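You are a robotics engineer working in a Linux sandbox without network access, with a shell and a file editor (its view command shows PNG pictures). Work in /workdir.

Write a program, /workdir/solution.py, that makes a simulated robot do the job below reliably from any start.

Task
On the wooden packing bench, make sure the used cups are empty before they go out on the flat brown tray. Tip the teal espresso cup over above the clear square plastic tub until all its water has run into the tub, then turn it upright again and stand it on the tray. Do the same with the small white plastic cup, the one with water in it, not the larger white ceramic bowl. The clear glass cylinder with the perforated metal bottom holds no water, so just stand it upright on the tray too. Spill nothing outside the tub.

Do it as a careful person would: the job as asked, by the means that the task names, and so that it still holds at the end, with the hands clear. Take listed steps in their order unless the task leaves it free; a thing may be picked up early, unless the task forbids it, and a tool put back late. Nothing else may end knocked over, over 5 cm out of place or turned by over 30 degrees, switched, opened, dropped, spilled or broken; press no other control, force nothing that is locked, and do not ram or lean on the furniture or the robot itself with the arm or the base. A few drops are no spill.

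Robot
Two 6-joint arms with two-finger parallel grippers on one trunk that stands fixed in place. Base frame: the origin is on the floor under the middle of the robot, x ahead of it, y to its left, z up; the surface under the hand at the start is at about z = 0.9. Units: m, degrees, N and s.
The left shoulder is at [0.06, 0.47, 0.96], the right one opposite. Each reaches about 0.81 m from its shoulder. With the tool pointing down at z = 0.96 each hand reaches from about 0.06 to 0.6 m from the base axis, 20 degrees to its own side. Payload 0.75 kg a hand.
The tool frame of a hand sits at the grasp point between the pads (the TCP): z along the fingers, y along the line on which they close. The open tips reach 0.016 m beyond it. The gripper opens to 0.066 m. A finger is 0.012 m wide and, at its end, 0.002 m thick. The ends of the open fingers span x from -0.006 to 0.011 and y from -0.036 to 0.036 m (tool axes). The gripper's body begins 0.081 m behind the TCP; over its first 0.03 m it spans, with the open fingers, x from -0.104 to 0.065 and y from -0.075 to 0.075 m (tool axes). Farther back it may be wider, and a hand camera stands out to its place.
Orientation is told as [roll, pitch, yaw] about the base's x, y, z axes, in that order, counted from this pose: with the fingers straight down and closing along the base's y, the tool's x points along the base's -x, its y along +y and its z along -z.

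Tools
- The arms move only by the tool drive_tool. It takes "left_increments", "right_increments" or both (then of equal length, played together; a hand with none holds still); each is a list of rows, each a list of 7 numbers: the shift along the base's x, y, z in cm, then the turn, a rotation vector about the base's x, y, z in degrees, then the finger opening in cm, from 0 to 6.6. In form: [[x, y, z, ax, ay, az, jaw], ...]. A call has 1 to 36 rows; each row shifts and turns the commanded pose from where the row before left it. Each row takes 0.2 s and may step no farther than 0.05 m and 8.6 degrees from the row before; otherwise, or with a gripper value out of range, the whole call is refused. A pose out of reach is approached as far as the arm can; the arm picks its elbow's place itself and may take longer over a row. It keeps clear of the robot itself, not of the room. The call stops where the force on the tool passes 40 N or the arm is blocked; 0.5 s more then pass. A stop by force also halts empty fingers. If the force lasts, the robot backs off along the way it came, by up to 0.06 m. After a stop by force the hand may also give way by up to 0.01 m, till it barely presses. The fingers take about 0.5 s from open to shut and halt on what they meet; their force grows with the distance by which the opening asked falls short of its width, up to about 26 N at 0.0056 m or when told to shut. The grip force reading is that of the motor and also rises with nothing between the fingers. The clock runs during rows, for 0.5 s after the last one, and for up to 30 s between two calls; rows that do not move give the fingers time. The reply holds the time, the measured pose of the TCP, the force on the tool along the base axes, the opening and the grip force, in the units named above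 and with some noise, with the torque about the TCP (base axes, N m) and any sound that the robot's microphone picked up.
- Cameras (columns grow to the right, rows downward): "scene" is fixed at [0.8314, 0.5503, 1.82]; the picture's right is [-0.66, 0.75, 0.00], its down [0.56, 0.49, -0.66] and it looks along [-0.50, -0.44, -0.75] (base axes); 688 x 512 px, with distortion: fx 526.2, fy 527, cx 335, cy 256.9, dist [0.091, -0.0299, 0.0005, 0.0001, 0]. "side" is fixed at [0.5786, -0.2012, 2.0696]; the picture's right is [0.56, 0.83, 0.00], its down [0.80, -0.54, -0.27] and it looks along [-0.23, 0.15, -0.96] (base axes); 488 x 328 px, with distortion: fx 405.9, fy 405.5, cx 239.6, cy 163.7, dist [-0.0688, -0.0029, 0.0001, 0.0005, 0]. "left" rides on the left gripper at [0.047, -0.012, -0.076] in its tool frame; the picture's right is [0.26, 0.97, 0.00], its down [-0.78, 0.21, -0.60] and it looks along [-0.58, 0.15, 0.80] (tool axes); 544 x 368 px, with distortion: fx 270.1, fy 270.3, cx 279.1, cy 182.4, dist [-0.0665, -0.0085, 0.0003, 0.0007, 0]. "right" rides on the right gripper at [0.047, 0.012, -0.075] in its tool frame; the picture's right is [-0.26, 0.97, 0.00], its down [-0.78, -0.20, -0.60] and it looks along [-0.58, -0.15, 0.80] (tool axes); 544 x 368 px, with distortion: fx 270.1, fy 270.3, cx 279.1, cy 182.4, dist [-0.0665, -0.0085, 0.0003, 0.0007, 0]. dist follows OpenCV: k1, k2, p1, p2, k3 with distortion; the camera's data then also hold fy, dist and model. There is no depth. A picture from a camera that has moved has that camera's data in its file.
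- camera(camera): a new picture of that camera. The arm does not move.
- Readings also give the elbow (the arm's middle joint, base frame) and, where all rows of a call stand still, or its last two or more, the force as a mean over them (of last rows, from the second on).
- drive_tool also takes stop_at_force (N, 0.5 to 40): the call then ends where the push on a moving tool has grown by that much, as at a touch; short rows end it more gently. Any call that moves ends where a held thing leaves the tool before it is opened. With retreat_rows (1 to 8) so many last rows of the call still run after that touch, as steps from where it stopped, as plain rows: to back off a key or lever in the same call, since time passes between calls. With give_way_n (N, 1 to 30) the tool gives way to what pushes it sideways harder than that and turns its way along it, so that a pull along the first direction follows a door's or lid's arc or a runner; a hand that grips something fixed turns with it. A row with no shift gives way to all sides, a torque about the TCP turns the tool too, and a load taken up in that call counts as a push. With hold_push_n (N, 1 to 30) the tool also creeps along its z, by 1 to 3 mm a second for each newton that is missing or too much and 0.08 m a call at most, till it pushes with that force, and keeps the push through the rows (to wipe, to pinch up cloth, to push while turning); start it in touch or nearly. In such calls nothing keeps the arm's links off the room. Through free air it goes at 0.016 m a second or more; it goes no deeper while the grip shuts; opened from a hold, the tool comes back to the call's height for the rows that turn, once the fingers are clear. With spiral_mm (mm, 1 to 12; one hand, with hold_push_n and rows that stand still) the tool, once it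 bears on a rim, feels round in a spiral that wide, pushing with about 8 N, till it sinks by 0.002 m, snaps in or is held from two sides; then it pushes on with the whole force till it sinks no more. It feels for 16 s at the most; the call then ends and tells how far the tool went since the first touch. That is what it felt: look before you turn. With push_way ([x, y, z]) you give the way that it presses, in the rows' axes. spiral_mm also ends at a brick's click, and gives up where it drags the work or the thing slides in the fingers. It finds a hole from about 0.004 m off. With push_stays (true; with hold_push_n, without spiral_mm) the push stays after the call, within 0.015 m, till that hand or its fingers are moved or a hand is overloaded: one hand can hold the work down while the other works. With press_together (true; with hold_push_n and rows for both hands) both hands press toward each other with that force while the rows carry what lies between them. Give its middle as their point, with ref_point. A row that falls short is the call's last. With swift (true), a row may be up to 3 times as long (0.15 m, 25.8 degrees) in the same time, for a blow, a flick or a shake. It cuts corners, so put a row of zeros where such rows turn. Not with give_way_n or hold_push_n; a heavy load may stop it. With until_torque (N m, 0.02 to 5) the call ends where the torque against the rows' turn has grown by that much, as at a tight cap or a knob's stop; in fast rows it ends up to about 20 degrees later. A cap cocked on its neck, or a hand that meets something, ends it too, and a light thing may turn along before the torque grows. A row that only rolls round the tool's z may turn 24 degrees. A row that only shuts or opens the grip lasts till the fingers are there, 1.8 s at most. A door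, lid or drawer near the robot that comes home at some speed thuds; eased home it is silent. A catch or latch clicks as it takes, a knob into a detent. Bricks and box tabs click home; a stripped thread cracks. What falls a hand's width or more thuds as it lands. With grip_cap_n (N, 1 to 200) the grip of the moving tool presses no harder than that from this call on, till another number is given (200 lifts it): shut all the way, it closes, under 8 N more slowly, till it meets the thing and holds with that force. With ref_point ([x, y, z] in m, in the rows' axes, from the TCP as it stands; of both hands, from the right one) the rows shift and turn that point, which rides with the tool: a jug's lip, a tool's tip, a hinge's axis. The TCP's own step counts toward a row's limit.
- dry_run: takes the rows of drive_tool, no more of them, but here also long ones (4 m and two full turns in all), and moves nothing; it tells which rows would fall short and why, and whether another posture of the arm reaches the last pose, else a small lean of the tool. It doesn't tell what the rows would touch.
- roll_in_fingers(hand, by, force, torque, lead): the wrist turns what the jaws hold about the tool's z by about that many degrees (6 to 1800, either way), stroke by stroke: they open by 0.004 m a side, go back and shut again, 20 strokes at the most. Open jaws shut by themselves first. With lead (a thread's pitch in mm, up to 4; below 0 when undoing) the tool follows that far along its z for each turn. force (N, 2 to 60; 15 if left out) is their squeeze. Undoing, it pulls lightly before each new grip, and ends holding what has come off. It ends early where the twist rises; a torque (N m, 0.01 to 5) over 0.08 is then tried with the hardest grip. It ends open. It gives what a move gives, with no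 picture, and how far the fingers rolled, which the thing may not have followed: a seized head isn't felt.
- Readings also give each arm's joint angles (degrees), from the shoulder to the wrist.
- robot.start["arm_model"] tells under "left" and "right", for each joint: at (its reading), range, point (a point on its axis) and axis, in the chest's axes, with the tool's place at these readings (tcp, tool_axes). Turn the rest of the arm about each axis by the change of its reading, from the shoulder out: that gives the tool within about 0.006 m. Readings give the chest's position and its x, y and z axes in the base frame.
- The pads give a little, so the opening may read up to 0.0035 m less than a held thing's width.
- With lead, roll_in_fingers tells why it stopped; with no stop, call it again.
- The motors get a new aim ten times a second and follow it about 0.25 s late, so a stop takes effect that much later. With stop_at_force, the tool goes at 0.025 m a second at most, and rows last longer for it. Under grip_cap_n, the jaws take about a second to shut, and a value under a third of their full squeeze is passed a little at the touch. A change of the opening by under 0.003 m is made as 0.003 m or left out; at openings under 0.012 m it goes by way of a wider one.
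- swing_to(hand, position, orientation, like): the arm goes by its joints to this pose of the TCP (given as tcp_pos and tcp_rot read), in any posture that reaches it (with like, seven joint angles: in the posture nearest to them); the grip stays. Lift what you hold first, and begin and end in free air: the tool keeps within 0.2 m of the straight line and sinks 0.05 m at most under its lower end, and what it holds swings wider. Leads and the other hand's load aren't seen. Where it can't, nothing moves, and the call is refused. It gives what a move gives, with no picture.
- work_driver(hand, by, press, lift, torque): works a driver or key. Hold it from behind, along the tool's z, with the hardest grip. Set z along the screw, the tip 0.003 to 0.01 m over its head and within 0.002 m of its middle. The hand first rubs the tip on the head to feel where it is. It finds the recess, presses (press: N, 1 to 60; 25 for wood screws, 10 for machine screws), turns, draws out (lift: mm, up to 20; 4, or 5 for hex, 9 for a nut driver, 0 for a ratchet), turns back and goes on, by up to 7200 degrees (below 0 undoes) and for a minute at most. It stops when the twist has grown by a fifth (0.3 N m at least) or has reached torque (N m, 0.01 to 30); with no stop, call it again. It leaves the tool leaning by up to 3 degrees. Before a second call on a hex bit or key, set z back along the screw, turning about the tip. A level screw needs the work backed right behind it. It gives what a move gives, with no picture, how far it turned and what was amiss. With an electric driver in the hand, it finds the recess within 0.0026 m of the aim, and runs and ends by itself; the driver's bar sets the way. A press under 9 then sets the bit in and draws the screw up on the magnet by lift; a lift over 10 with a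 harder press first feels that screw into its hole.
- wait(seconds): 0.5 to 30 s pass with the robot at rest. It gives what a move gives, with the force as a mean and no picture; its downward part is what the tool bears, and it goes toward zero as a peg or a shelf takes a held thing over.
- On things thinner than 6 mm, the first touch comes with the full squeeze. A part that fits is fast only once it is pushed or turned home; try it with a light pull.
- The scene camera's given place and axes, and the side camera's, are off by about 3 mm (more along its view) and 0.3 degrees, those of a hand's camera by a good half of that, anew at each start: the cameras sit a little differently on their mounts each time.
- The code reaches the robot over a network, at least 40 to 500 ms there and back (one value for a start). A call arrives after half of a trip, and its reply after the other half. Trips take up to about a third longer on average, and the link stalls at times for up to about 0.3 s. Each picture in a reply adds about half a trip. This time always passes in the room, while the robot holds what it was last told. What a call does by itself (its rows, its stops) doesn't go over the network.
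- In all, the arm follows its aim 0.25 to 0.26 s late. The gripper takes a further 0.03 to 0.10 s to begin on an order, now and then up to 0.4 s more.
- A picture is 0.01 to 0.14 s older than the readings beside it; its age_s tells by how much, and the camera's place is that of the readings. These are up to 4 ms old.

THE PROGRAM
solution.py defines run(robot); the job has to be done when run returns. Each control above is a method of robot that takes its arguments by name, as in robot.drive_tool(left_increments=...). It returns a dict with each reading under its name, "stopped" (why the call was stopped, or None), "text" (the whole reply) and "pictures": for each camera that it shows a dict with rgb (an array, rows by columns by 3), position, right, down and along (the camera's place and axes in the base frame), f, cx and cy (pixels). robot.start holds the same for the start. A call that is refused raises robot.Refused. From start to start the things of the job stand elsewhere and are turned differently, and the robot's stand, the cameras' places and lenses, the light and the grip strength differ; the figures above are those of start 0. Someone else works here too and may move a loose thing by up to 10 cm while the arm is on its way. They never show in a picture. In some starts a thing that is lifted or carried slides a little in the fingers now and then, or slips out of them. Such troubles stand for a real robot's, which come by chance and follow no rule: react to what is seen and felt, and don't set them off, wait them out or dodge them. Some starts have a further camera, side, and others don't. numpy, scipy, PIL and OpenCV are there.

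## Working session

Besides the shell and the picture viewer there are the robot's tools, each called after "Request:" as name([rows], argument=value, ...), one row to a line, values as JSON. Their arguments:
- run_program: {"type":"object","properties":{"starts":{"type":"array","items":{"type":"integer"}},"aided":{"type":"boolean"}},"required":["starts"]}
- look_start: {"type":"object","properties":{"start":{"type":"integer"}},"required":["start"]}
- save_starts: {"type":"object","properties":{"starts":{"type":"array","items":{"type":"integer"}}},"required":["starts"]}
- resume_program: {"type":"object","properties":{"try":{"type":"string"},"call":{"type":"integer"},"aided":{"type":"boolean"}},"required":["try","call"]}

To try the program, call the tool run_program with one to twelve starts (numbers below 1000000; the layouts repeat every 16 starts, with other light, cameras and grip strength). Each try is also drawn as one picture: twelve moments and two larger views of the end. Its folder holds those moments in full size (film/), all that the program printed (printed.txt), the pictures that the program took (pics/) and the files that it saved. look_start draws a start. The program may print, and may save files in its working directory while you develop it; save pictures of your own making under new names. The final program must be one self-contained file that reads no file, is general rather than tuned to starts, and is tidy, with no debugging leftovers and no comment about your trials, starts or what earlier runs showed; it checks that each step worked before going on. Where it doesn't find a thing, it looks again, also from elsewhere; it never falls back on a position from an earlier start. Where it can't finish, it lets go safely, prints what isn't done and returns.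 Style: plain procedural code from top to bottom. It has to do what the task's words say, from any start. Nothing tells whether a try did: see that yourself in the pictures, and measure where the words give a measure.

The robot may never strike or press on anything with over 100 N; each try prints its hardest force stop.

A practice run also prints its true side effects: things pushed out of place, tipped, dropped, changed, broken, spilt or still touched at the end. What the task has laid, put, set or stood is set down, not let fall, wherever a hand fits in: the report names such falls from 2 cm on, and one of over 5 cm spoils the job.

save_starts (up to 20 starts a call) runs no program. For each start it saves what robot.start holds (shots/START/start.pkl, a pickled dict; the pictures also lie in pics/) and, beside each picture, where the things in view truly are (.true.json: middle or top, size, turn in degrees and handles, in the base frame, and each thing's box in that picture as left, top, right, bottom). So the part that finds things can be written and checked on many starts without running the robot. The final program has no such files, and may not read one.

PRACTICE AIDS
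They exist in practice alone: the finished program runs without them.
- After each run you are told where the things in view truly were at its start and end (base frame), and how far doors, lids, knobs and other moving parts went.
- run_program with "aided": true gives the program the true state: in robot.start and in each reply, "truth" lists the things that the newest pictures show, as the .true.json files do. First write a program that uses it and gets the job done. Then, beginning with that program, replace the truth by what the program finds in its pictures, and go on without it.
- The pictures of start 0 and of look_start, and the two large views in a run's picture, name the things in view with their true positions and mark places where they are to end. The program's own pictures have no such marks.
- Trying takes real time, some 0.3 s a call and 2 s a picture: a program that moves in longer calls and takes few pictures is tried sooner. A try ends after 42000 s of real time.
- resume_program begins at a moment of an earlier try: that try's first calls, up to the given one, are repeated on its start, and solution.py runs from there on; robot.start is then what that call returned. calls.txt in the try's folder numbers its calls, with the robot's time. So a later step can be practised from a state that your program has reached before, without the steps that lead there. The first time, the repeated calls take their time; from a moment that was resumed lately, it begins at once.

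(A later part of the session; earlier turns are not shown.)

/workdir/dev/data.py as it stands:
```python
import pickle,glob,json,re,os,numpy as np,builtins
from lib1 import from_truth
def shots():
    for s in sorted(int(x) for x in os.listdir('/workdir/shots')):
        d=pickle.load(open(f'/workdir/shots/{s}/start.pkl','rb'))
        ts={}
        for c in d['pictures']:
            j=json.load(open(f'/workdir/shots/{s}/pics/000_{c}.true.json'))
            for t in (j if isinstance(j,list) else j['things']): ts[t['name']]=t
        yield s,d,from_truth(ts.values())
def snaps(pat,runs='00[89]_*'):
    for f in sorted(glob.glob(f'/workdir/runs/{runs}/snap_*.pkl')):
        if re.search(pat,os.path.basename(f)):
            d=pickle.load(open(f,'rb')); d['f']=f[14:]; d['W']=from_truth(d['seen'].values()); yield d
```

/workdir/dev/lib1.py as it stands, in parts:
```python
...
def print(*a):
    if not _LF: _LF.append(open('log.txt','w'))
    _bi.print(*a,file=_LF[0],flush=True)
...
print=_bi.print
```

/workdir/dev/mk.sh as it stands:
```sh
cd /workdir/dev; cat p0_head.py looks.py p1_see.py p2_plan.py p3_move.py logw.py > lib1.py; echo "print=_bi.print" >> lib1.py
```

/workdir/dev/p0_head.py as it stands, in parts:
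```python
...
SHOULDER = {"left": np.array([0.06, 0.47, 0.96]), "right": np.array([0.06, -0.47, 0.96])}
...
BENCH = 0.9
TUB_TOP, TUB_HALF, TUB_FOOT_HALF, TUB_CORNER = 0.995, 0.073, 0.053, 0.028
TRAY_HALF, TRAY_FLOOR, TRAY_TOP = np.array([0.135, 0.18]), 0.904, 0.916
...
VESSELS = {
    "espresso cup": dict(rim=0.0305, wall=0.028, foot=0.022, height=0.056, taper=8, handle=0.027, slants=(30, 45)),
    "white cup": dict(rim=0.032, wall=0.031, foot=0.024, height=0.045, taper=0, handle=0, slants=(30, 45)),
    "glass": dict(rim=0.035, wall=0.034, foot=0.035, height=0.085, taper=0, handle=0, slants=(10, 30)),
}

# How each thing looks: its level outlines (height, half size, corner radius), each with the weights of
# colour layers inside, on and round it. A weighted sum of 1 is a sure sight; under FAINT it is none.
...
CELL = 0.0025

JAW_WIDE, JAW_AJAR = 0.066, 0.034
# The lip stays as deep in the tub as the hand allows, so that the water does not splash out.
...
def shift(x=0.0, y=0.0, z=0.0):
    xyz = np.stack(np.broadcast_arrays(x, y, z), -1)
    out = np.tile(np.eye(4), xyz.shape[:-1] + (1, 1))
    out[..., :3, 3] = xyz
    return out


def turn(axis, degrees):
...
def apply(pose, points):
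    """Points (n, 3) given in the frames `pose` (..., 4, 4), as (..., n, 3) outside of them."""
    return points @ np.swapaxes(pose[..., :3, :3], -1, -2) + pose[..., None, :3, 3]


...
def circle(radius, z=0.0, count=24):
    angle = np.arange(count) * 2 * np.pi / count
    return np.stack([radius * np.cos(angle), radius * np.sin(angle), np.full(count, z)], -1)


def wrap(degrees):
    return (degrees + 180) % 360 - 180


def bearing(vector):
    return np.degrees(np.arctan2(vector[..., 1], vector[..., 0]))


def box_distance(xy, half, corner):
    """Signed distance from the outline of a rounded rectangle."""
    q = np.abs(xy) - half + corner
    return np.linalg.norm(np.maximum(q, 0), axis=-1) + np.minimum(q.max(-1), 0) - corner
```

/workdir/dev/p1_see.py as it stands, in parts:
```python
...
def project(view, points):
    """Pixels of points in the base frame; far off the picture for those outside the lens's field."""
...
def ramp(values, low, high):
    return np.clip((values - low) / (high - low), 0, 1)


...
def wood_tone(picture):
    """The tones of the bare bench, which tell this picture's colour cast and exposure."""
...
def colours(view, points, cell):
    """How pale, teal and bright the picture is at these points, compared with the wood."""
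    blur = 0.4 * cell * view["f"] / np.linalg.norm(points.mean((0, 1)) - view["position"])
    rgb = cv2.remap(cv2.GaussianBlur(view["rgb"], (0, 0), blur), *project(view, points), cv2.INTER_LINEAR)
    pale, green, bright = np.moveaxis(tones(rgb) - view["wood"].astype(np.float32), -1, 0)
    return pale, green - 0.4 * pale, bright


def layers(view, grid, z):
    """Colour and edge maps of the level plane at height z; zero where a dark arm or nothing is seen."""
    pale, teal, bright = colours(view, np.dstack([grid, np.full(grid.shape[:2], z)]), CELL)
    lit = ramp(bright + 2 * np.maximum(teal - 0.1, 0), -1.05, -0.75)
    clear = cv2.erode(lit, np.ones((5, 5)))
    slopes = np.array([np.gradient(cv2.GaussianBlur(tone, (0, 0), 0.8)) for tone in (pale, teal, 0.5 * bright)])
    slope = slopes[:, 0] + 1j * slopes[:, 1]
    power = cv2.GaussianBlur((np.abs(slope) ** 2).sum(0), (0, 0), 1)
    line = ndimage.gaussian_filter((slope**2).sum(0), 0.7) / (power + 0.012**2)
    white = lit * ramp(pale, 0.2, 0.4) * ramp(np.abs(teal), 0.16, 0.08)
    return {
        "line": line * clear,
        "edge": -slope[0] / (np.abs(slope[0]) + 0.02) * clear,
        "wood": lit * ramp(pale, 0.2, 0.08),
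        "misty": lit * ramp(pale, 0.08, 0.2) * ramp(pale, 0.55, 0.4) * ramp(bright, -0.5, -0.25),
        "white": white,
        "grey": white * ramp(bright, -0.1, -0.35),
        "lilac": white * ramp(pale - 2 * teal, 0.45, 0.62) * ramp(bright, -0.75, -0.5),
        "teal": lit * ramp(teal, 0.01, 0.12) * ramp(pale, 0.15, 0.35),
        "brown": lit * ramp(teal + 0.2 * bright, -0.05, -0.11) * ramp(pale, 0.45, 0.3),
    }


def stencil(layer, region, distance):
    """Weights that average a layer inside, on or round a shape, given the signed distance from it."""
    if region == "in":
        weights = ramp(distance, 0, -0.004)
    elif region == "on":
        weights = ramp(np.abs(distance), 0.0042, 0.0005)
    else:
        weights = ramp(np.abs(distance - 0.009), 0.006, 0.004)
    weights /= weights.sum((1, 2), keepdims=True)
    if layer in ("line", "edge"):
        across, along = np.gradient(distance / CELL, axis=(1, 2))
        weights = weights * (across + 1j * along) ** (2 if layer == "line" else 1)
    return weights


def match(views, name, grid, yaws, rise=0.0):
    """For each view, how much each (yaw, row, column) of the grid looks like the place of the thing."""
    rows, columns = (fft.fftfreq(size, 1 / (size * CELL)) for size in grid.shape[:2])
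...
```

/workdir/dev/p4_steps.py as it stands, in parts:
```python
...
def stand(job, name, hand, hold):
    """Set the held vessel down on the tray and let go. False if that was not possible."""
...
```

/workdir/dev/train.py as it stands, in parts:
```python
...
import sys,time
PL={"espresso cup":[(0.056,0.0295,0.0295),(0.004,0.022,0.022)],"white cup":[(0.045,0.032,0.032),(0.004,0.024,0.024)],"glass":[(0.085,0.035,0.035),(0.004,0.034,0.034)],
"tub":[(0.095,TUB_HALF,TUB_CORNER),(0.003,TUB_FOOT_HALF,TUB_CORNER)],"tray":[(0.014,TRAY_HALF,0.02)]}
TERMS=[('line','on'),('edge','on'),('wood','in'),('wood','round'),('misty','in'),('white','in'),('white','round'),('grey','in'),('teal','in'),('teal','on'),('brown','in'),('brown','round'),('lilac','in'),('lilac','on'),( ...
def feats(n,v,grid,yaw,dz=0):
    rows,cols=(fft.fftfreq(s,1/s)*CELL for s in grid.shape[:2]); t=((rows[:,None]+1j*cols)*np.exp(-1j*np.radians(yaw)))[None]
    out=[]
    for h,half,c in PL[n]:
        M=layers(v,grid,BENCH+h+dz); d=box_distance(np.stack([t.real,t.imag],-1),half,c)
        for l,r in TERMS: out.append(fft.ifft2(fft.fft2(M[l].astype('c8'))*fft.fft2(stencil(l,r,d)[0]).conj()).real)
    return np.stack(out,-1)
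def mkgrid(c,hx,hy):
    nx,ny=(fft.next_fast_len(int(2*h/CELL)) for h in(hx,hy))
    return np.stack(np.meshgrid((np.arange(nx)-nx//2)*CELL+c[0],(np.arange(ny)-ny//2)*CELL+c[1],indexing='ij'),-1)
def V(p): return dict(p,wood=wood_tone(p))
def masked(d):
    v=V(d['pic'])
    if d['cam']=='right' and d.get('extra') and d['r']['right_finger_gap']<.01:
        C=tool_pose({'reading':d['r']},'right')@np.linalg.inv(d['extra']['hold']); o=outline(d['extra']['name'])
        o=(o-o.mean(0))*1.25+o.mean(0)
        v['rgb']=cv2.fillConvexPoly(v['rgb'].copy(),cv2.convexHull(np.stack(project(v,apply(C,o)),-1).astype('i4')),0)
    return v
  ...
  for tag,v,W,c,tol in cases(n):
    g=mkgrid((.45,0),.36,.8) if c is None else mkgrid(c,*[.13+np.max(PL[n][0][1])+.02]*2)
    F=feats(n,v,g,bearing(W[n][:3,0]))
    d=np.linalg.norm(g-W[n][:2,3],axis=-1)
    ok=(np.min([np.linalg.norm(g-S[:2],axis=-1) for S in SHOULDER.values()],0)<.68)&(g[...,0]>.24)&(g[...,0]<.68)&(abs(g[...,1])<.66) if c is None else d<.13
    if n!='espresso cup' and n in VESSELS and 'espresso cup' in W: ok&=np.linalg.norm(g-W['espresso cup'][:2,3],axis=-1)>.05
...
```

View /workdir/dev/m1.png

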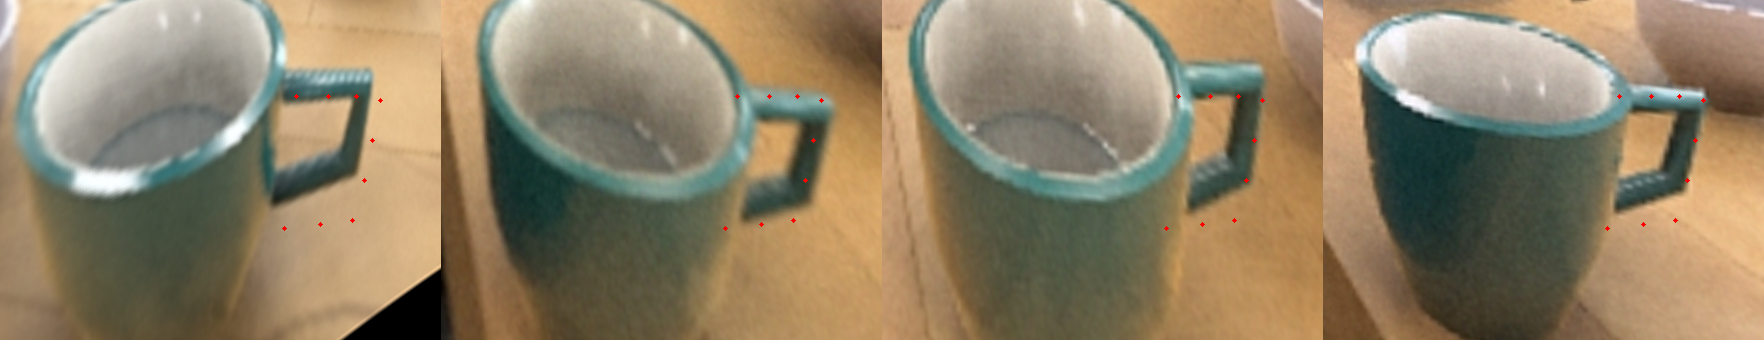

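```bash
cd /workdir/dev; python3 - <<'E'
s=open('p0_head.py').read()
a=s.index('# How each thing looks'); b=s.index('JAW_WIDE, JAW_AJAR')
s=s[:a]+'''HANDLE = np.array([(36, 0, -8), (44, 0, -8), (52, 0, -8), (51, 0, -15), (50, 0, -22), (48, 0, -29), (38, 0, -33)]) / 1000

# How each thing looks: its level outlines (height, half size, corner radius), each with the weights of
# colour layers inside, on and round it. A weighted sum of 1 is a sure sight; under FAINT it is none.
LOOKS = {
    "tray": [(0.014, TRAY_HALF, 0.02, {"line on": 2.7, "wood in": -0.7, "wood round": 0.3, "misty in": -1.0,
                                       "brown in": 0.7, "brown round": -1.5})],
    "tub": [(0.095, TUB_HALF, TUB_CORNER, {"line on": 1.6, "edge on": 0.4, "wood in": -0.9, "grey on": 0.3}),
            (0.003, TUB_FOOT_HALF, TUB_CORNER, {"line on": 0.7, "edge on": 0.6, "wood in": -0.65, "white round": -0.4,
                                                "grey in": 0.25})],
    "espresso cup": [(0.056, 0.029, 0.029, {"line on": 0.6, "teal on": 2.2, "teal in": -0.7, "white in": 0.2,
                                            "white round": -0.2, "grey on": 0.4, "lilac in": -0.2}),
                     (0.004, 0.022, 0.022, {"wood in": -0.45, "misty in": -0.5, "teal in": 0.2, "lilac in": -0.2})],
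    "white cup": [(0.045, 0.031, 0.031, {"line on": 0.3, "white on": 0.6, "grey on": -0.85, "grey in": 0.6,
                                         "lilac in": 0.45, "lilac round": -0.3, "white round": -0.25}),
                  (0.004, 0.024, 0.024, {"grey on": 0.25, "wood in": -0.1})],
    "glass": [(0.085, 0.034, 0.034, {"line on": 0.75, "misty in": -0.1}),
              (0.004, 0.034, 0.034, {"line on": 0.25, "edge on": 0.8, "white in": 0.85, "white on": 0.3, "grey on": 0.5,
                                     "grey in": -1.3, "white round": -1.6, "teal on": -1.2, "wood in": -0.2,
                                     "lilac in": -0.25})],
}
FAINT = 0.65
# The width of a grid cell and the yaws at which a thing is sought.
CELLS = {"tray": 0.005, "tub": 0.003, **dict.fromkeys(VESSELS, 0.0025)}
YAWS = {"tray": np.arange(-90, 90, 3), "tub": np.arange(-45, 45, 5), **dict.fromkeys(VESSELS, np.zeros(1))}

'''+s[b:]
open('p0_head.py','w').write(s)
s=open('p1_see.py').read()
s=s[:s.index('def layers')]+'''def layers(view, grid, z):
    """Colour and edge maps of the level plane at height z; zero where a dark arm or nothing is seen."""
    pale, teal, bright = colours(view, np.dstack([grid, np.full(grid.shape[:2], z)]), grid[1, 0, X] - grid[0, 0, X])
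    lit = ramp(bright + 2 * np.maximum(teal - 0.1, 0), -1.05, -0.75)
    clear = cv2.erode(lit, np.ones((5, 5)))
    slopes = np.array([np.gradient(cv2.GaussianBlur(tone, (0, 0), 0.8)) for tone in (pale, teal, 0.5 * bright)])
    slope = slopes[:, 0] + 1j * slopes[:, 1]
    power = cv2.GaussianBlur((np.abs(slope) ** 2).sum(0), (0, 0), 1)
    line = ndimage.gaussian_filter((slope**2).sum(0), 0.7) / (power + 0.012**2)
    white = lit * ramp(pale, 0.2, 0.4) * ramp(np.abs(teal), 0.16, 0.08)
    return {
        "line": line * clear,
        "edge": -slope[0] / (np.abs(slope[0]) + 0.02) * clear,
        "wood": lit * ramp(pale, 0.2, 0.08),
        "misty": lit * ramp(pale, 0.08, 0.2) * ramp(pale, 0.55, 0.4) * ramp(bright, -0.5, -0.25),
        "white": white,
        "grey": white * ramp(bright, -0.1, -0.35),
        "lilac": white * ramp(pale - 2 * teal, 0.45, 0.62) * ramp(bright, -0.75, -0.5),
        "teal": lit * ramp(teal, 0.01, 0.12) * ramp(pale, 0.15, 0.35),
        "brown": lit * ramp(teal + 0.2 * bright, -0.05, -0.11) * ramp(pale, 0.45, 0.3),
    }


def stencil(layer, region, distance):
    """Weights that average a layer inside, on or round an outline, given the signed distance from it in cells."""
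    if region == "in":
        weights = ramp(distance, 0, -1.6)
    elif region == "on":
        weights = ramp(np.abs(distance), 1.7, 0.2)
    else:
        weights = ramp(np.abs(distance - 3.6), 2.4, 1.6)
    weights /= weights.sum((1, 2), keepdims=True)
    if layer in ("line", "edge"):
        across, along = np.gradient(distance, axis=(1, 2))
        weights = weights * (across + 1j * along) ** (2 if layer == "line" else 1)
    return weights


def match(name, views, grid, yaws, rises):
    """How much each place looks like the thing's: scores by view, rise, yaw, row and column of the grid."""
    cell = CELLS[name]
    rows, columns = (fft.fftfreq(size, 1 / (size * cell)) for size in grid.shape[:2])
    offsets = ((rows[:, None] + 1j * columns) * np.exp(-1j * np.radians(yaws))[:, None, None]).astype(np.complex64)
    scores = np.zeros((len(views), len(rises), *offsets.shape), np.float32)
    for level, (height, half, corner, weights) in enumerate(LOOKS[name]):
        distance = box_distance(offsets[..., None].view(np.float32), np.float32(half), corner) / cell
        filters = {}
        for term, weight in weights.items():
            layer, region = term.split()
            filters[layer] = filters.get(layer, 0) + weight * stencil(layer, region, distance)
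        filters = {layer: fft.fft2(image).conj() for layer, image in filters.items()}
        for (i, view), (j, rise) in product(enumerate(views), enumerate(rises)):
            maps = layers(view, grid, BENCH + height + rise)
            response = fft.ifft2(sum(fft.fft2(maps[layer]) * filters[layer] for layer in filters)).real
            # A hand camera's axes are read inexactly, so a foot may appear a little beside its rim.
            slack = 7 if level and view["on_hand"] else 1
            scores[i, j] += ndimage.maximum_filter(response, (1, slack, slack))
    return scores


def handle_votes(view, rim):
    """For every 5 degrees round the espresso cup, how much of a teal handle shows there."""
    points = apply(shift(*rim) @ turn(Z, np.arange(0, 360, 5)), HANDLE)
    body = rim + np.vstack([circle(0.034), circle(0.031, -0.03), circle(0.023, -0.056)])
    hull = cv2.convexHull(np.stack(project(view, body), -1).round().astype(np.int32))
    hidden = cv2.fillConvexPoly(np.zeros(view["rgb"].shape[:2], np.uint8), hull, 1)
    pale, teal, bright = colours(view, points, 0.002)
    shown = (cv2.remap(hidden, *project(view, points), cv2.INTER_NEAREST) == 0) & (bright + 3 * teal > -1.2)
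    return (shown * (ramp(teal, 0, 0.12) * ramp(pale, 0.1, 0.3) - 0.15)).sum(1)


def find(name, views, middle, half, others, enough=1.0, yaws=None, rises=(0.0,)):
    """The pose of a thing within `half` of `middle` and off the `others`; None if it is not seen well enough.

    `rises` are the heights above the bench at which it may seem to stand.
    """
    yaws = YAWS[name] if yaws is None else yaws
    cell, margin = CELLS[name], np.max(LOOKS[name][0][1]) + 0.02
    sizes = [fft.next_fast_len(int(2 * (extent + margin) / cell)) for extent in half]
    grid = np.stack(np.meshgrid(*((np.arange(size) - size // 2) * cell for size in sizes), indexing="ij"), -1)
    free = (np.abs(grid) <= half).all(-1)
    grid += middle
    for other, pose in others.items():
        if other != "tray" and name != "tray":
            free &= np.linalg.norm(grid - pose[:2, 3], axis=-1) > (0.07 if "tub" in (name, other) else 0.045)
    scores = match(name, views, grid, yaws, rises) * free
    excess = np.maximum(scores.max((1, 2)) - FAINT, 0)
    spread = int(0.02 / cell) | 1
    evidence = ndimage.maximum_filter(excess, (1, spread, spread)).sum(0)
    if evidence.max() < enough - FAINT:
        return None
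    near = np.linalg.norm(grid - grid[np.unravel_index(evidence.argmax(), sizes)], axis=-1) < 0.025
    sights, votes = [], 0
    for view, score in zip(views, scores * near):
        rise, yaw, row, column = np.unravel_index(score.argmax(), score.shape)
        place = np.array([*grid[row, column], BENCH + rises[rise] + VESSELS.get(name, {}).get("height", 0)])
        if score.max() > FAINT:
            sights.append((score.max() - FAINT, yaws[yaw], place))
            votes += handle_votes(view, place) if name == "espresso cup" else 0
    weights, yaws, places = zip(*sights)
    yaw = yaws[np.argmax(weights)]
    if name == "espresso cup":
        yaw = 5 * ndimage.gaussian_filter1d(votes, 1, mode="wrap").argmax()
    return shift(*np.average(places, 0, weights)) @ turn(Z, yaw)


def as_view(camera, picture):
    return dict(picture, wood=wood_tone(picture), on_hand=camera in SHOULDER)


'''
open('p1_see.py','w').write(s)
s=open('train.py').read()
s=s.replace("def feats(n,v,grid,yaw,dz=0):\n","def feats(n,v,grid,yaw,dz=0):\n    CELL=CELLS[n]\n").replace("half,c)\n        for l,r","half,c)/CELL\n        for l,r")
s=s.replace("def mkgrid(c,hx,hy):","def mkgrid(c,hx,hy,CELL=.0025):").replace("mkgrid((.45,0),.36,.8)","mkgrid((.45,0),.36+.08*(n=='tray'),.8,CELLS[n])").replace("+.02]*2)","+.02]*2,CELLS[n])")
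s=s.replace('(0.056,0.0295,0.0295)','(0.056,0.029,0.029)').replace('(0.045,0.032,0.032)','(0.045,0.031,0.031)').replace('(0.085,0.035,0.035)','(0.085,0.034,0.034)')
s=s.replace("    F=feats(n,v,g,bearing(W[n][:3,0]))\n    d=np.linalg.norm(g-W[n][:2,3],axis=-1)\n","""    d=np.linalg.norm(g-W[n][:2,3],axis=-1); dz=0
    if v.get('on_hand'):
        Z_=np.arange(-20,17,4)/1e3; dz=Z_[(match(n,[v],g,np.zeros(1),Z_)[0,:,0]*(d<.025)).max((1,2)).argmax()]
    F=feats(n,v,g,bearing(W[n][:3,0]),dz)
    if v.get('on_hand'): F[...,len(TERMS):]=F[...,len(TERMS):]
""").replace("def masked(d):\n    v=V(d['pic'])","def masked(d):\n    v=as_view(d['cam'],d['pic'])")
open('train.py','w').write(s)
E
sh mk.sh; (for n in "espresso cup" "white cup" glass; do python3 train.py "$n"; done & for n in tub tray; do python3 train.py $n; done; wait); for n in "espresso cup" "white cup" glass tub tray; do python3 fit.py "$n" 0.008; done
```

```text
espresso cup top:line/on=1.02 top:misty/in=0.49 top:white/in=0.20 top:white/round=-0.47 top:grey/in=-0.08 top:teal/in=-0.96 top:teal/on=3.48 top:lilac/in=-0.34 top:lilac/on=-0.03 top:white/on=0.63 top:grey/on=0.85 foot:line/on=0.21 foot:wood/in=-0.82 foot:misty/in=-1.01 foot:white/in=-0.28 foot:teal/in=0.45 foot:lilac/in=-0.29 b -2.1
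pos [1.63 2.43 2.93 3.2  4.07] neg [0.17 0.92 1.14 1.39 1.95] wrong 0 of 197
  0.46 pos 1.90 neg 1.44 09_10_062_side_final [0. 0.] [ 0.47 -0.53]
  0.47 pos 2.42 neg 1.95 10side [0. 0.] [ 0.55 -0.65]
  1.02 pos 2.24 neg 1.22 14scene [ 2. -7.] [0.39 0.4 ]
  1.07 pos 2.50 neg 1.44 13side [-4. -1.] [ 0.27 -0.64]
  1.12 pos 2.35 neg 1.23 26side [ 5. -7.] [0.48 0.26]
  1.13 pos 1.63 neg 0.51 13_10_109_side_final [-2.  0.] [ 0.35 -0.09]
white cup top:line/on=0.21 top:white/in=-1.15 top:white/round=-0.72 top:grey/in=2.03 top:brown/in=-0.31 top:lilac/in=0.84 top:lilac/on=0.34 top:lilac/round=-0.82 top:white/on=2.40 top:grey/on=-2.15 foot:wood/in=-0.14 foot:misty/in=0.15 foot:grey/in=0.07 foot:brown/in=1.60 foot:lilac/in=0.17 foot:grey/on=0.34 b -2.8
pos [2.42 3.02 3.49 3.81 4.54] neg [0.46 1.56 1.84 2.25 2.67] wrong 0 of 197
  0.88 pos 2.42 neg 1.54 10side [0. 2.] [0.27 0.47]
  0.96 pos 2.66 neg 1.69 13_1_080_right_whileft [0. 0.] [ 0.47 -0.13]
  1.02 pos 2.95 neg 1.93 13_23_060_right_whinear [ 5. -5.] [ 0.54 -0.2 ]
  1.06 pos 3.47 neg 2.41 8scene [5. 2.] [ 0.63 -0.13]
  1.09 pos 3.03 neg 1.94 13_3_080_right_whileft [-2.  2.] [0.54 0.01]
  1.10 pos 2.83 neg 1.73 13_23_086_right_whinear [ 2. -5.] [ 0.61 -0.2 ]
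glass top:line/on=1.04 top:misty/in=-0.16 top:brown/in=0.19 top:grey/on=0.02 foot:line/on=0.43 foot:edge/on=1.58 foot:wood/in=-0.19 foot:misty/in=0.15 foot:white/in=0.74 foot:white/round=-2.59 foot:grey/in=-1.89 foot:teal/on=-1.87 foot:lilac/in=-0.48 foot:white/on=1.18 foot:grey/on=1.00 b -2.01
pos [-0.45  1.96  2.65  3.01  4.07] neg [0.24 0.84 1.13 1.45 2.15] wrong 2 of 230
  -0.75 pos -0.45 neg 0.30 09_16_061_scene_final [ 8. 20.] [0.27 0.14]
  -0.04 pos 1.26 neg 1.31 13_18_089_left_glanear [  8. -20.] [0.46 0.22]
  0.26 pos 1.98 neg 1.73 13_10_089_left_glanear [ 12. -18.] [0.49 0.24]
  0.36 pos 1.74 neg 1.38 8scene [0. 0.] [0.61 0.25]
  0.65 pos 1.67 neg 1.01 13_18_113_left_glaleft [  2. -20.] [0.4  0.08]
  0.68 pos 1.65 neg 0.97 09_11_044_left_gl30near [ 18. -12.] [0.37 0.52]
tub top:line/on=2.72 top:edge/on=0.58 top:wood/in=-1.59 top:misty/in=-0.40 top:grey/in=0.30 top:brown/in=-0.14 top:grey/on=0.64 foot:line/on=1.09 foot:edge/on=1.17 foot:wood/in=-1.07 foot:misty/in=-0.03 foot:white/round=-0.82 foot:grey/in=0.31 foot:brown/round=-0.18 b -1.94
pos [1.22 2.   2.79 3.23 4.27] neg [0.22 0.84 1.01 1.18 1.53] wrong 0 of 200
  0.41 pos 1.22 neg 0.81 09_16_016_side_entry [ 0. -3.] [ 0.4  -0.11]
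  0.85 pos 1.63 neg 0.78 13_3_017_side_tubhover [-6.  3.] [ 0.59 -0.21]
  0.92 pos 1.83 neg 0.91 13_10_021_side_tublow [0. 3.] [ 0.43 -0.3 ]
  1.01 pos 1.71 neg 0.70 13_12_058_side_tubhover [-3.  0.] [ 0.43 -0.2 ]
  1.07 pos 2.00 neg 0.93 13_18_062_side_tublow [0. 0.] [ 0.49 -0.25]
  1.09 pos 1.57 neg 0.48 13_23_020_scene_tublow [ 0. -9.] [ 0.44 -0.1 ]
tray top:line/on=4.55 top:edge/on=0.11 top:wood/in=-1.01 top:wood/round=0.21 top:misty/in=-2.10 top:white/in=0.02 top:grey/in=0.60 top:brown/in=1.07 top:brown/round=-3.93 b -1.69
pos [0.95 1.39 2.   2.58 3.47] neg [0.06 0.74 0.88 1.16 1.48] wrong 0 of 179
  0.16 pos 0.95 neg 0.79 09_11_025_scene_above [ 15. -10.] [0.4  0.12]
  0.29 pos 1.20 neg 0.92 09_23_055_scene_gabove [  5. -20.] [0.44 0.18]
  0.30 pos 1.09 neg 0.79 11scene [ 15. -10.] [0.4  0.12]
  0.30 pos 1.07 neg 0.76 13_23_132_scene_traabove [ 10. -15.] [0.44 0.18]
  0.44 pos 1.32 neg 0.88 54scene [10. 10.] [0.38 0.06]
  0.51 pos 1.31 neg 0.80 17scene [5. 5.] [ 0.48 -0.02]
```

```bash
cd /workdir/dev; cat > zs.py <<'E'
from train import *
ims=[]
n={'e':'espresso cup','w':'white cup','g':'glass'}[sys.argv[1]]
for d in list(snaps(sys.argv[3],sys.argv[2])):
    if len(ims)>=24: break
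    v=as_view(d['cam'],d['pic']); P=d['W'][n]; t=time.time()
    F=find(n,[v],P[:2,3],(.05,.05),{},.66,rises=np.arange(-21,19,3)/1e3); t=time.time()-t
    im=np.ascontiguousarray(v['rgb'][...,::-1])
    if F is None: print(d['f'],'none'); F=P
    sc=match(n,[v],mkgrid(F[:2,3],.06,.06),np.zeros(1),[F[2,3]-P[2,3]]).max()
    print(d['f'][4:-4].replace('snap_',''),((F-P)[:3,3]*1e3).round(),'%.2f'%sc,'%.3f'%t, round(wrap(bearing(F[:3,0])-bearing(P[:3,0]))) if n[0]=='e' else '')
    for c in (circle(LOOKS[n][0][1],0,30),circle(LOOKS[n][1][1],-VESSELS[n]['height']+.004,30)):
        for x,y in zip(*project(v,apply(F,c))): cv2.circle(im,(int(x),int(y)),1,(0,255,0),-1)
    u,w=project(v,F[:3,3]-[0,0,.015]); ims.append(cv2.resize(cv2.getRectSubPix(im,(230,230),(float(u),float(w))),(236,236))[::-1,::-1])
while len(ims)%8: ims.append(0*ims[0])
cv2.imwrite('m1.png',np.vstack([np.hstack(ims[i:i+8]) for i in range(0,len(ims),8)]))
E
python3 zs.py g '013*' 'left_gla(far|near)'; python3 - <<'E'
import cv2,numpy as np
r=np.hstack([cv2.resize(cv2.imread(f'/workdir/shots/{s}/pics/000_scene.png'),(629,468)) for s in (11,54,17)])
m=cv2.imread('m1.png'); cv2.imwrite('m1.png',np.vstack([m,np.pad(r,((0,0),(0,m.shape[1]-r.shape[1]),(0,0)))]))
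E
```

```text
start0/094_left_glafar [-5. -2. -3.] 1.81 0.055 
start0/098_left_glanear [ -3.   0. -21.] 1.68 0.056 
start1/085_left_glafar [-3.  3.  0.] 1.95 0.055 
start1/089_left_glanear [-5.  3. -3.] 1.87 0.057 
start10/085_left_glafar [-3. -5.  3.] 1.62 0.058 
start10/089_left_glanear [  5. -10. -21.] 1.44 0.057 
start12/085_left_glafar [-10.  -3.  -9.] 1.50 0.056 
start12/089_left_glanear [ -5.  -3. -21.] 1.53 0.056 
start18/085_left_glafar [-7. -8.  9.] 1.65 0.055 
start18/089_left_glanear [  8. -20. -12.] 1.23 0.060 
start18/094_left_glafar [-10. -13.   3.] 1.63 0.057 
start18/098_left_glanear [  5. -15. -21.] 1.58 0.054 
start23/109_left_glafar [-5. -3.  0.] 1.78 0.056 
start23/113_left_glanear [ 5. -3. -9.] 1.88 0.052 
start23/118_left_glafar [-8. -3. -6.] 1.89 0.051 
start23/122_left_glanear [-8. -3. -6.] 1.83 0.056 
start3/085_left_glafar [-5.  0.  0.] 1.80 0.051 
start3/089_left_glanear [-8.  0. -3.] 1.75 0.053 
start9/085_left_glafar [ -8.   0. -15.] 1.93 0.054 
start9/089_left_glanear [-10.   0. -15.] 1.70 0.061 
```

View /workdir/dev/m1.png

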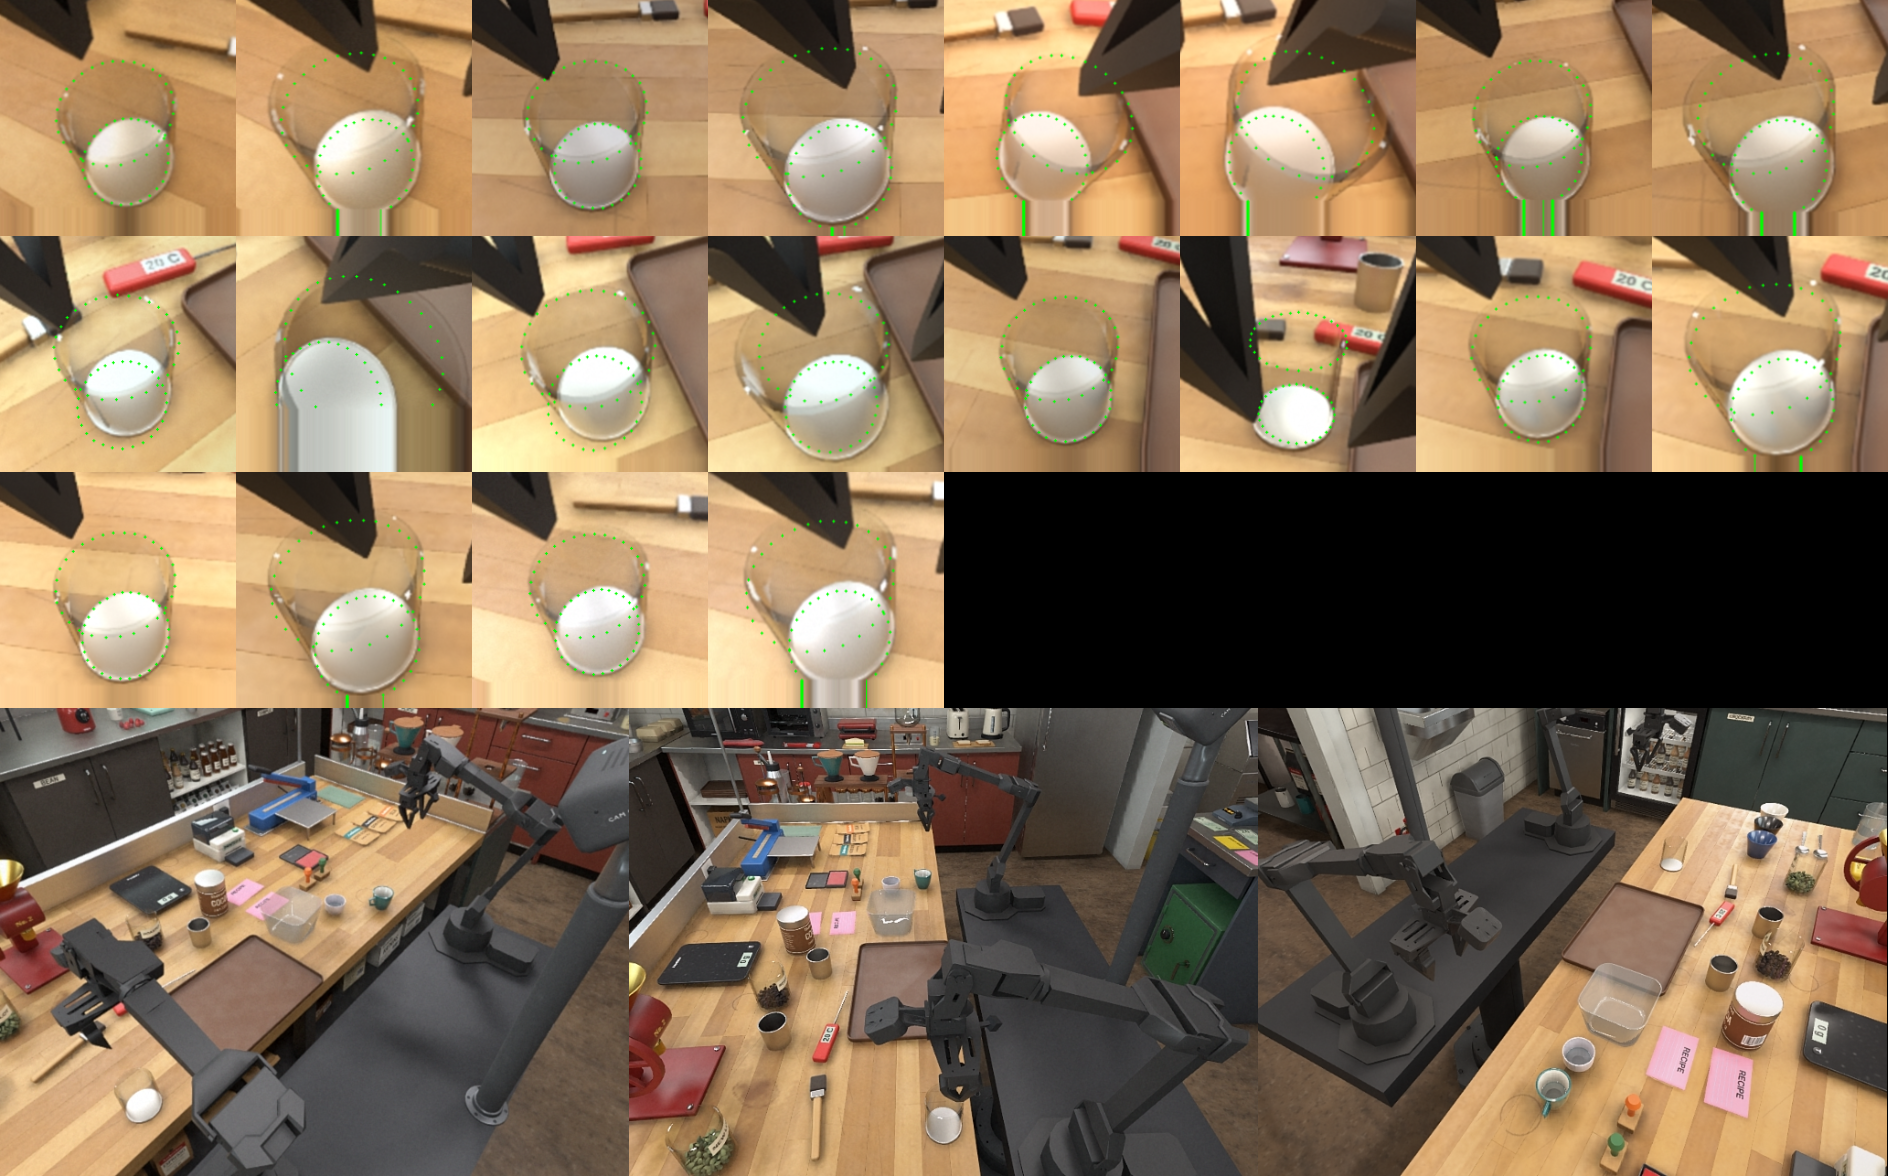

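```bash
cd /workdir/dev; python3 - <<'E'
s=open('p0_head.py').read()
a=s.index('LOOKS = {'); b=s.index('FAINT = ')
s=s[:a]+'''LOOKS = {
    "tray": [(0.014, TRAY_HALF, 0.02, {"line on": 3.9, "wood in": -0.9, "wood round": 0.25, "misty in": -1.7,
                                       "brown in": 1.0, "brown round": -3.0})],
    "tub": [(0.095, TUB_HALF, TUB_CORNER, {"line on": 1.6, "edge on": 0.35, "wood in": -0.95, "grey on": 0.4}),
            (0.003, TUB_FOOT_HALF, TUB_CORNER, {"line on": 0.65, "edge on": 0.7, "wood in": -0.65, "white round": -0.5,
                                                "grey in": 0.2})],
    "espresso cup": [(0.056, 0.029, 0.029, {"line on": 0.55, "teal on": 1.85, "teal in": -0.5, "white on": 0.35,
                                            "white round": -0.25, "grey on": 0.45, "misty in": 0.25, "lilac in": -0.15}),
                     (0.004, 0.022, 0.022, {"line on": 0.1, "wood in": -0.4, "misty in": -0.55, "teal in": 0.25,
                                            "lilac in": -0.25})],
    "white cup": [(0.045, 0.031, 0.031, {"line on": 0.15, "white on": 0.9, "white in": -0.45, "white round": -0.25,
                                         "grey on": -0.8, "grey in": 0.75, "lilac in": 0.4, "lilac round": -0.3}),
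                  (0.004, 0.024, 0.024, {"brown in": 0.5, "grey on": 0.15})],
    "glass": [(0.085, 0.034, 0.034, {"line on": 0.6}),
              (0.004, 0.034, 0.034, {"line on": 0.25, "edge on": 0.9, "white on": 0.65, "white in": 0.4, "white round": -1.45,
                                     "grey on": 0.55, "grey in": -1.05, "teal on": -1.0, "lilac in": -0.25, "wood in": -0.1})],
}
'''+s[b:]
open('p0_head.py','w').write(s)
E
sh mk.sh; cat > gl.py <<'E'
from train import *
cams=sys.argv[1].split(','); E={n:[] for n in LOOKS}; t=time.time()
for s,d,W in shots():
    if len(sys.argv)>2 and s not in map(int,sys.argv[2:]): continue
    vs=[as_view(c,d['pictures'][c]) for c in cams]; T={}
    for n in LOOKS:
        F=find(n,vs if n in VESSELS else [v for v in vs if not v['on_hand']],(.45,0),(.21,.66),T)
        if F is None: print(s,n,'not found'); continue
        T[n]=F; e=(F-W[n])[:2,3]*1e3; per={'tray':180,'tub':90,'espresso cup':360}.get(n)
        a=(bearing(F[:3,0])-bearing(W[n][:3,0])+per/2)%per-per/2 if per else 0
        E[n].append([np.linalg.norm(e),abs(a)])
        if np.linalg.norm(e)>20 or abs(a)>(15 if per==360 else 6): print(s,n,e.round(),round(a),F[:2,3].round(2))
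print(cams,'%.0fs'%(time.time()-t))
for n in E: print(' ',n,len(E[n]),np.percentile(E[n],[50,90,100],axis=0).T.round().tolist())
E
export OMP_NUM_THREADS=1; python3 gl.py scene > /tmp/a.txt & python3 gl.py scene,side; wait; cat /tmp/a.txt
```

```text
['scene', 'side'] 84s
  tray 56 [[5.0, 10.0, 16.0], [0.0, 1.0, 3.0]]
  tub 56 [[3.0, 5.0, 6.0], [1.0, 2.0, 4.0]]
  espresso cup 56 [[3.0, 7.0, 10.0], [1.0, 3.0, 5.0]]
  white cup 56 [[3.0, 6.0, 11.0], [0.0, 0.0, 0.0]]
  glass 56 [[3.0, 5.0, 8.0], [0.0, 0.0, 0.0]]
2 tray [20.  0.] 0 [0.45 0.02]
8 tray [20.  0.] 0 [0.4  0.07]
8 glass not found
19 espresso cup [ -7. -12.] 18 [ 0.43 -0.43]
21 espresso cup [-12.  -3.] 161 [ 0.34 -0.46]
25 tray [20. -5.] 0 [0.5  0.06]
34 tray [25. -0.] 0 [0.46 0.02]
42 tray [23.  2.] 1 [0.43 0.  ]
46 tray [25.  0.] 0 [0.46 0.02]
47 glass not found
49 tray [20.  0.] 0 [0.5  0.02]
['scene'] 69s
  tray 56 [[11.0, 20.0, 25.0], [0.0, 1.0, 3.0]]
  tub 56 [[5.0, 10.0, 15.0], [1.0, 2.0, 4.0]]
  espresso cup 56 [[5.0, 11.0, 19.0], [2.0, 4.0, 161.0]]
  white cup 56 [[5.0, 11.0, 19.0], [0.0, 0.0, 0.0]]
  glass 54 [[5.0, 9.0, 16.0], [0.0, 0.0, 0.0]]
```

```bash
cd /workdir/dev; cat > ty.py <<'E'
from train import *
import lib1
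S=[(as_view('scene',d['pictures']['scene']),W) for s,d,W in shots()]+[(as_view('side',d['pictures']['side']),W) for s,d,W in shots() if s<20]+[(as_view(d['cam'],d['pic']),d['W']) for d in snaps('(scene|side)_(traabove|final)','013*')]
def test(h,half,w):
    LOOKS['tray']=[(h,TRAY_HALF+half,.02,w)]; E=[]
    for v,W in S:
        g=mkgrid(W['tray'][:2,3],.28,.33,.005); sc=match('tray',[v],g,bearing(W['tray'][:3,0])+np.array([0.]),[0])[0,0,0]; d=np.linalg.norm(g-W['tray'][:2,3],axis=-1); sc[d>.12]=-9
        i=np.unravel_index(sc.argmax(),sc.shape); E.append([*(g[i]-W['tray'][:2,3])*1e3,sc[i],sc[d>.035].max()])
    E=np.array(E); print(h,half,w,'mean',E[:56,:2].mean(0).round(1),'max',abs(E[:,:2]).max(0).round(),'p90',np.percentile(np.hypot(*E[:,:2].T),90).round(),'pos',np.percentile(E[:,2],[0,5,50]).round(2),'neg',np.percentile(E[:,3],[50,100]).round(2),'margin',(E[:,2]-E[:,3]).min().round(2))
A={"line on": 3.9, "wood in": -0.9, "wood round": 0.25, "misty in": -1.7,"brown in": 1.0, "brown round": -3.0}
B={"line on": 2.0, "wood in": -1, "wood round": 0.25, "misty in": -1,"brown in": 1.0, "brown round": -1.0}
C={"line on": 1.0, "wood in": -1.5, "brown in": 1.5, "brown round": -1.0}
D={"line on": 1.0, "wood in": -1, "wood on":-.5,"brown in": 1.2,"brown on":.5, "brown round": -1.0,"wood round":.5}
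for w in (A,B,C,D):
    for half in (0,-.005): test(.012,half,w)
E
python3 ty.py
```

```text
0.012 0 {'line on': 3.9, 'wood in': -0.9, 'wood round': 0.25, 'misty in': -1.7, 'brown in': 1.0, 'brown round': -3.0} mean [ 8.4 -2.9] max [20. 20.] p90 16.0 pos [1.15 1.42 2.4 ] neg [0.79 1.41] margin 0.23
0.012 -0.005 {'line on': 3.9, 'wood in': -0.9, 'wood round': 0.25, 'misty in': -1.7, 'brown in': 1.0, 'brown round': -3.0} mean [ 8.2 -2.9] max [20. 30.] p90 16.0 pos [0.94 1.39 2.37] neg [0.86 1.51] margin 0.01
0.012 0 {'line on': 2.0, 'wood in': -1, 'wood round': 0.25, 'misty in': -1, 'brown in': 1.0, 'brown round': -1.0} mean [ 8.8 -3.3] max [25. 20.] p90 16.0 pos [0.94 1.08 1.57] neg [0.75 1.18] margin 0.14
0.012 -0.005 {'line on': 2.0, 'wood in': -1, 'wood round': 0.25, 'misty in': -1, 'brown in': 1.0, 'brown round': -1.0} mean [ 8.4 -2.9] max [25. 30.] p90 16.0 pos [0.89 1.05 1.6 ] neg [0.82 1.21] margin 0.04
0.012 0 {'line on': 1.0, 'wood in': -1.5, 'brown in': 1.5, 'brown round': -1.0} mean [ 5.2 -1.9] max [20. 20.] p90 15.0 pos [0.49 0.64 1.12] neg [0.6  1.41] margin 0.09
0.012 -0.005 {'line on': 1.0, 'wood in': -1.5, 'brown in': 1.5, 'brown round': -1.0} mean [ 6.3 -2.6] max [15. 25.] p90 13.0 pos [0.44 0.63 1.09] neg [0.65 1.46] margin 0.09
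0.012 0 {'line on': 1.0, 'wood in': -1, 'wood on': -0.5, 'brown in': 1.2, 'brown on': 0.5, 'brown round': -1.0, 'wood round': 0.5} mean [ 0.1 -2.1] max [20. 25.] p90 11.0 pos [0.84 0.97 1.4 ] neg [0.82 1.59] margin 0.1
0.012 -0.005 {'line on': 1.0, 'wood in': -1, 'wood on': -0.5, 'brown in': 1.2, 'brown on': 0.5, 'brown round': -1.0, 'wood round': 0.5} mean [ 4.6 -1.8] max [15. 25.] p90 11.0 pos [0.9  1.06 1.5 ] neg [0.88 1.6 ] margin 0.12
```

```bash
cd /workdir/dev; python3 - <<'E'
s=open('p1_see.py').read()
a=s.index('    if region == "in":'); b=s.index('    weights /= weights.sum')
s=s[:a]+'''    if region == "in":
        weights = ramp(distance, 0, -1.6)
    else:
        middle, outer, inner = {"within": (-2.5, 2.8, 2), "on": (0, 1.7, 0.2), "round": (3.6, 2.4, 1.6)}[region]
        weights = ramp(np.abs(distance - middle), outer, inner)
'''+s[b:]
open('p1_see.py','w').write(s)
s=open('ty.py').read()
s=s[:s.index('A={')]+'''
A={"brown within": 1, "wood within": -1, "wood round": .5,"brown round": -1, "wood in": -1}
B={"brown within": 1, "wood within": -1, "wood on": -.5, "wood round": .7,"brown round": -1, "wood in": -1,"brown in":.3,"line on":.5}
C={"brown within": 1, "wood within": -1.5, "wood round": 1,"brown round": -1, "wood in": -1,"line on":1}
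D={"brown within": 1, "wood within": -1, "wood on": -.5, "wood round": 1,"brown round": -1.5, "wood in": -1,"brown on":.3}
for w in (A,B,C,D):
    for half in (0,-.004): test(.012,half,w)
'''
open('ty.py','w').write(s)
E
sh mk.sh; python3 ty.py
```

```text
0.012 0 {'brown within': 1, 'wood within': -1, 'wood round': 0.5, 'brown round': -1, 'wood in': -1} mean [-6.9 -0.9] max [120.  15.] p90 11.0 pos [-0.61 -0.44  0.32] neg [-0.04  0.52] margin 0.0
0.012 -0.004 {'brown within': 1, 'wood within': -1, 'wood round': 0.5, 'brown round': -1, 'wood in': -1} mean [-6.2 -2.5] max [120.  65.] p90 11.0 pos [-0.65 -0.46  0.33] neg [-0.04  0.58] margin 0.0
0.012 0 {'brown within': 1, 'wood within': -1, 'wood on': -0.5, 'wood round': 0.7, 'brown round': -1, 'wood in': -1, 'brown in': 0.3, 'line on': 0.5} mean [-3.7 -1.8] max [15. 20.] p90 11.0 pos [-0.29 -0.1   0.64] neg [0.13 0.85] margin 0.07
0.012 -0.004 {'brown within': 1, 'wood within': -1, 'wood on': -0.5, 'wood round': 0.7, 'brown round': -1, 'wood in': -1, 'brown in': 0.3, 'line on': 0.5} mean [ 1.6 -1.5] max [15. 20.] p90 10.0 pos [-0.33 -0.15  0.68] neg [0.14 0.93] margin 0.15
0.012 0 {'brown within': 1, 'wood within': -1.5, 'wood round': 1, 'brown round': -1, 'wood in': -1, 'line on': 1} mean [ 1.  -1.5] max [15. 20.] p90 11.0 pos [-0.15  0.05  0.94] neg [0.21 0.94] margin 0.16
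0.012 -0.004 {'brown within': 1, 'wood within': -1.5, 'wood round': 1, 'brown round': -1, 'wood in': -1, 'line on': 1} mean [ 3.9 -1.3] max [15. 20.] p90 10.0 pos [-0.13  0.05  0.99] neg [0.23 1.01] margin 0.18
0.012 0 {'brown within': 1, 'wood within': -1, 'wood on': -0.5, 'wood round': 1, 'brown round': -1.5, 'wood in': -1, 'brown on': 0.3} mean [-5.1 -0.7] max [75. 15.] p90 11.0 pos [-0.56 -0.33  0.46] neg [-0.02  0.57] margin 0.0
0.012 -0.004 {'brown within': 1, 'wood within': -1, 'wood on': -0.5, 'wood round': 1, 'brown round': -1.5, 'wood in': -1, 'brown on': 0.3} mean [-2.8 -0.9] max [115.  20.] p90 10.0 pos [-0.67 -0.31  0.56] neg [-0.    0.66] margin 0.0
```

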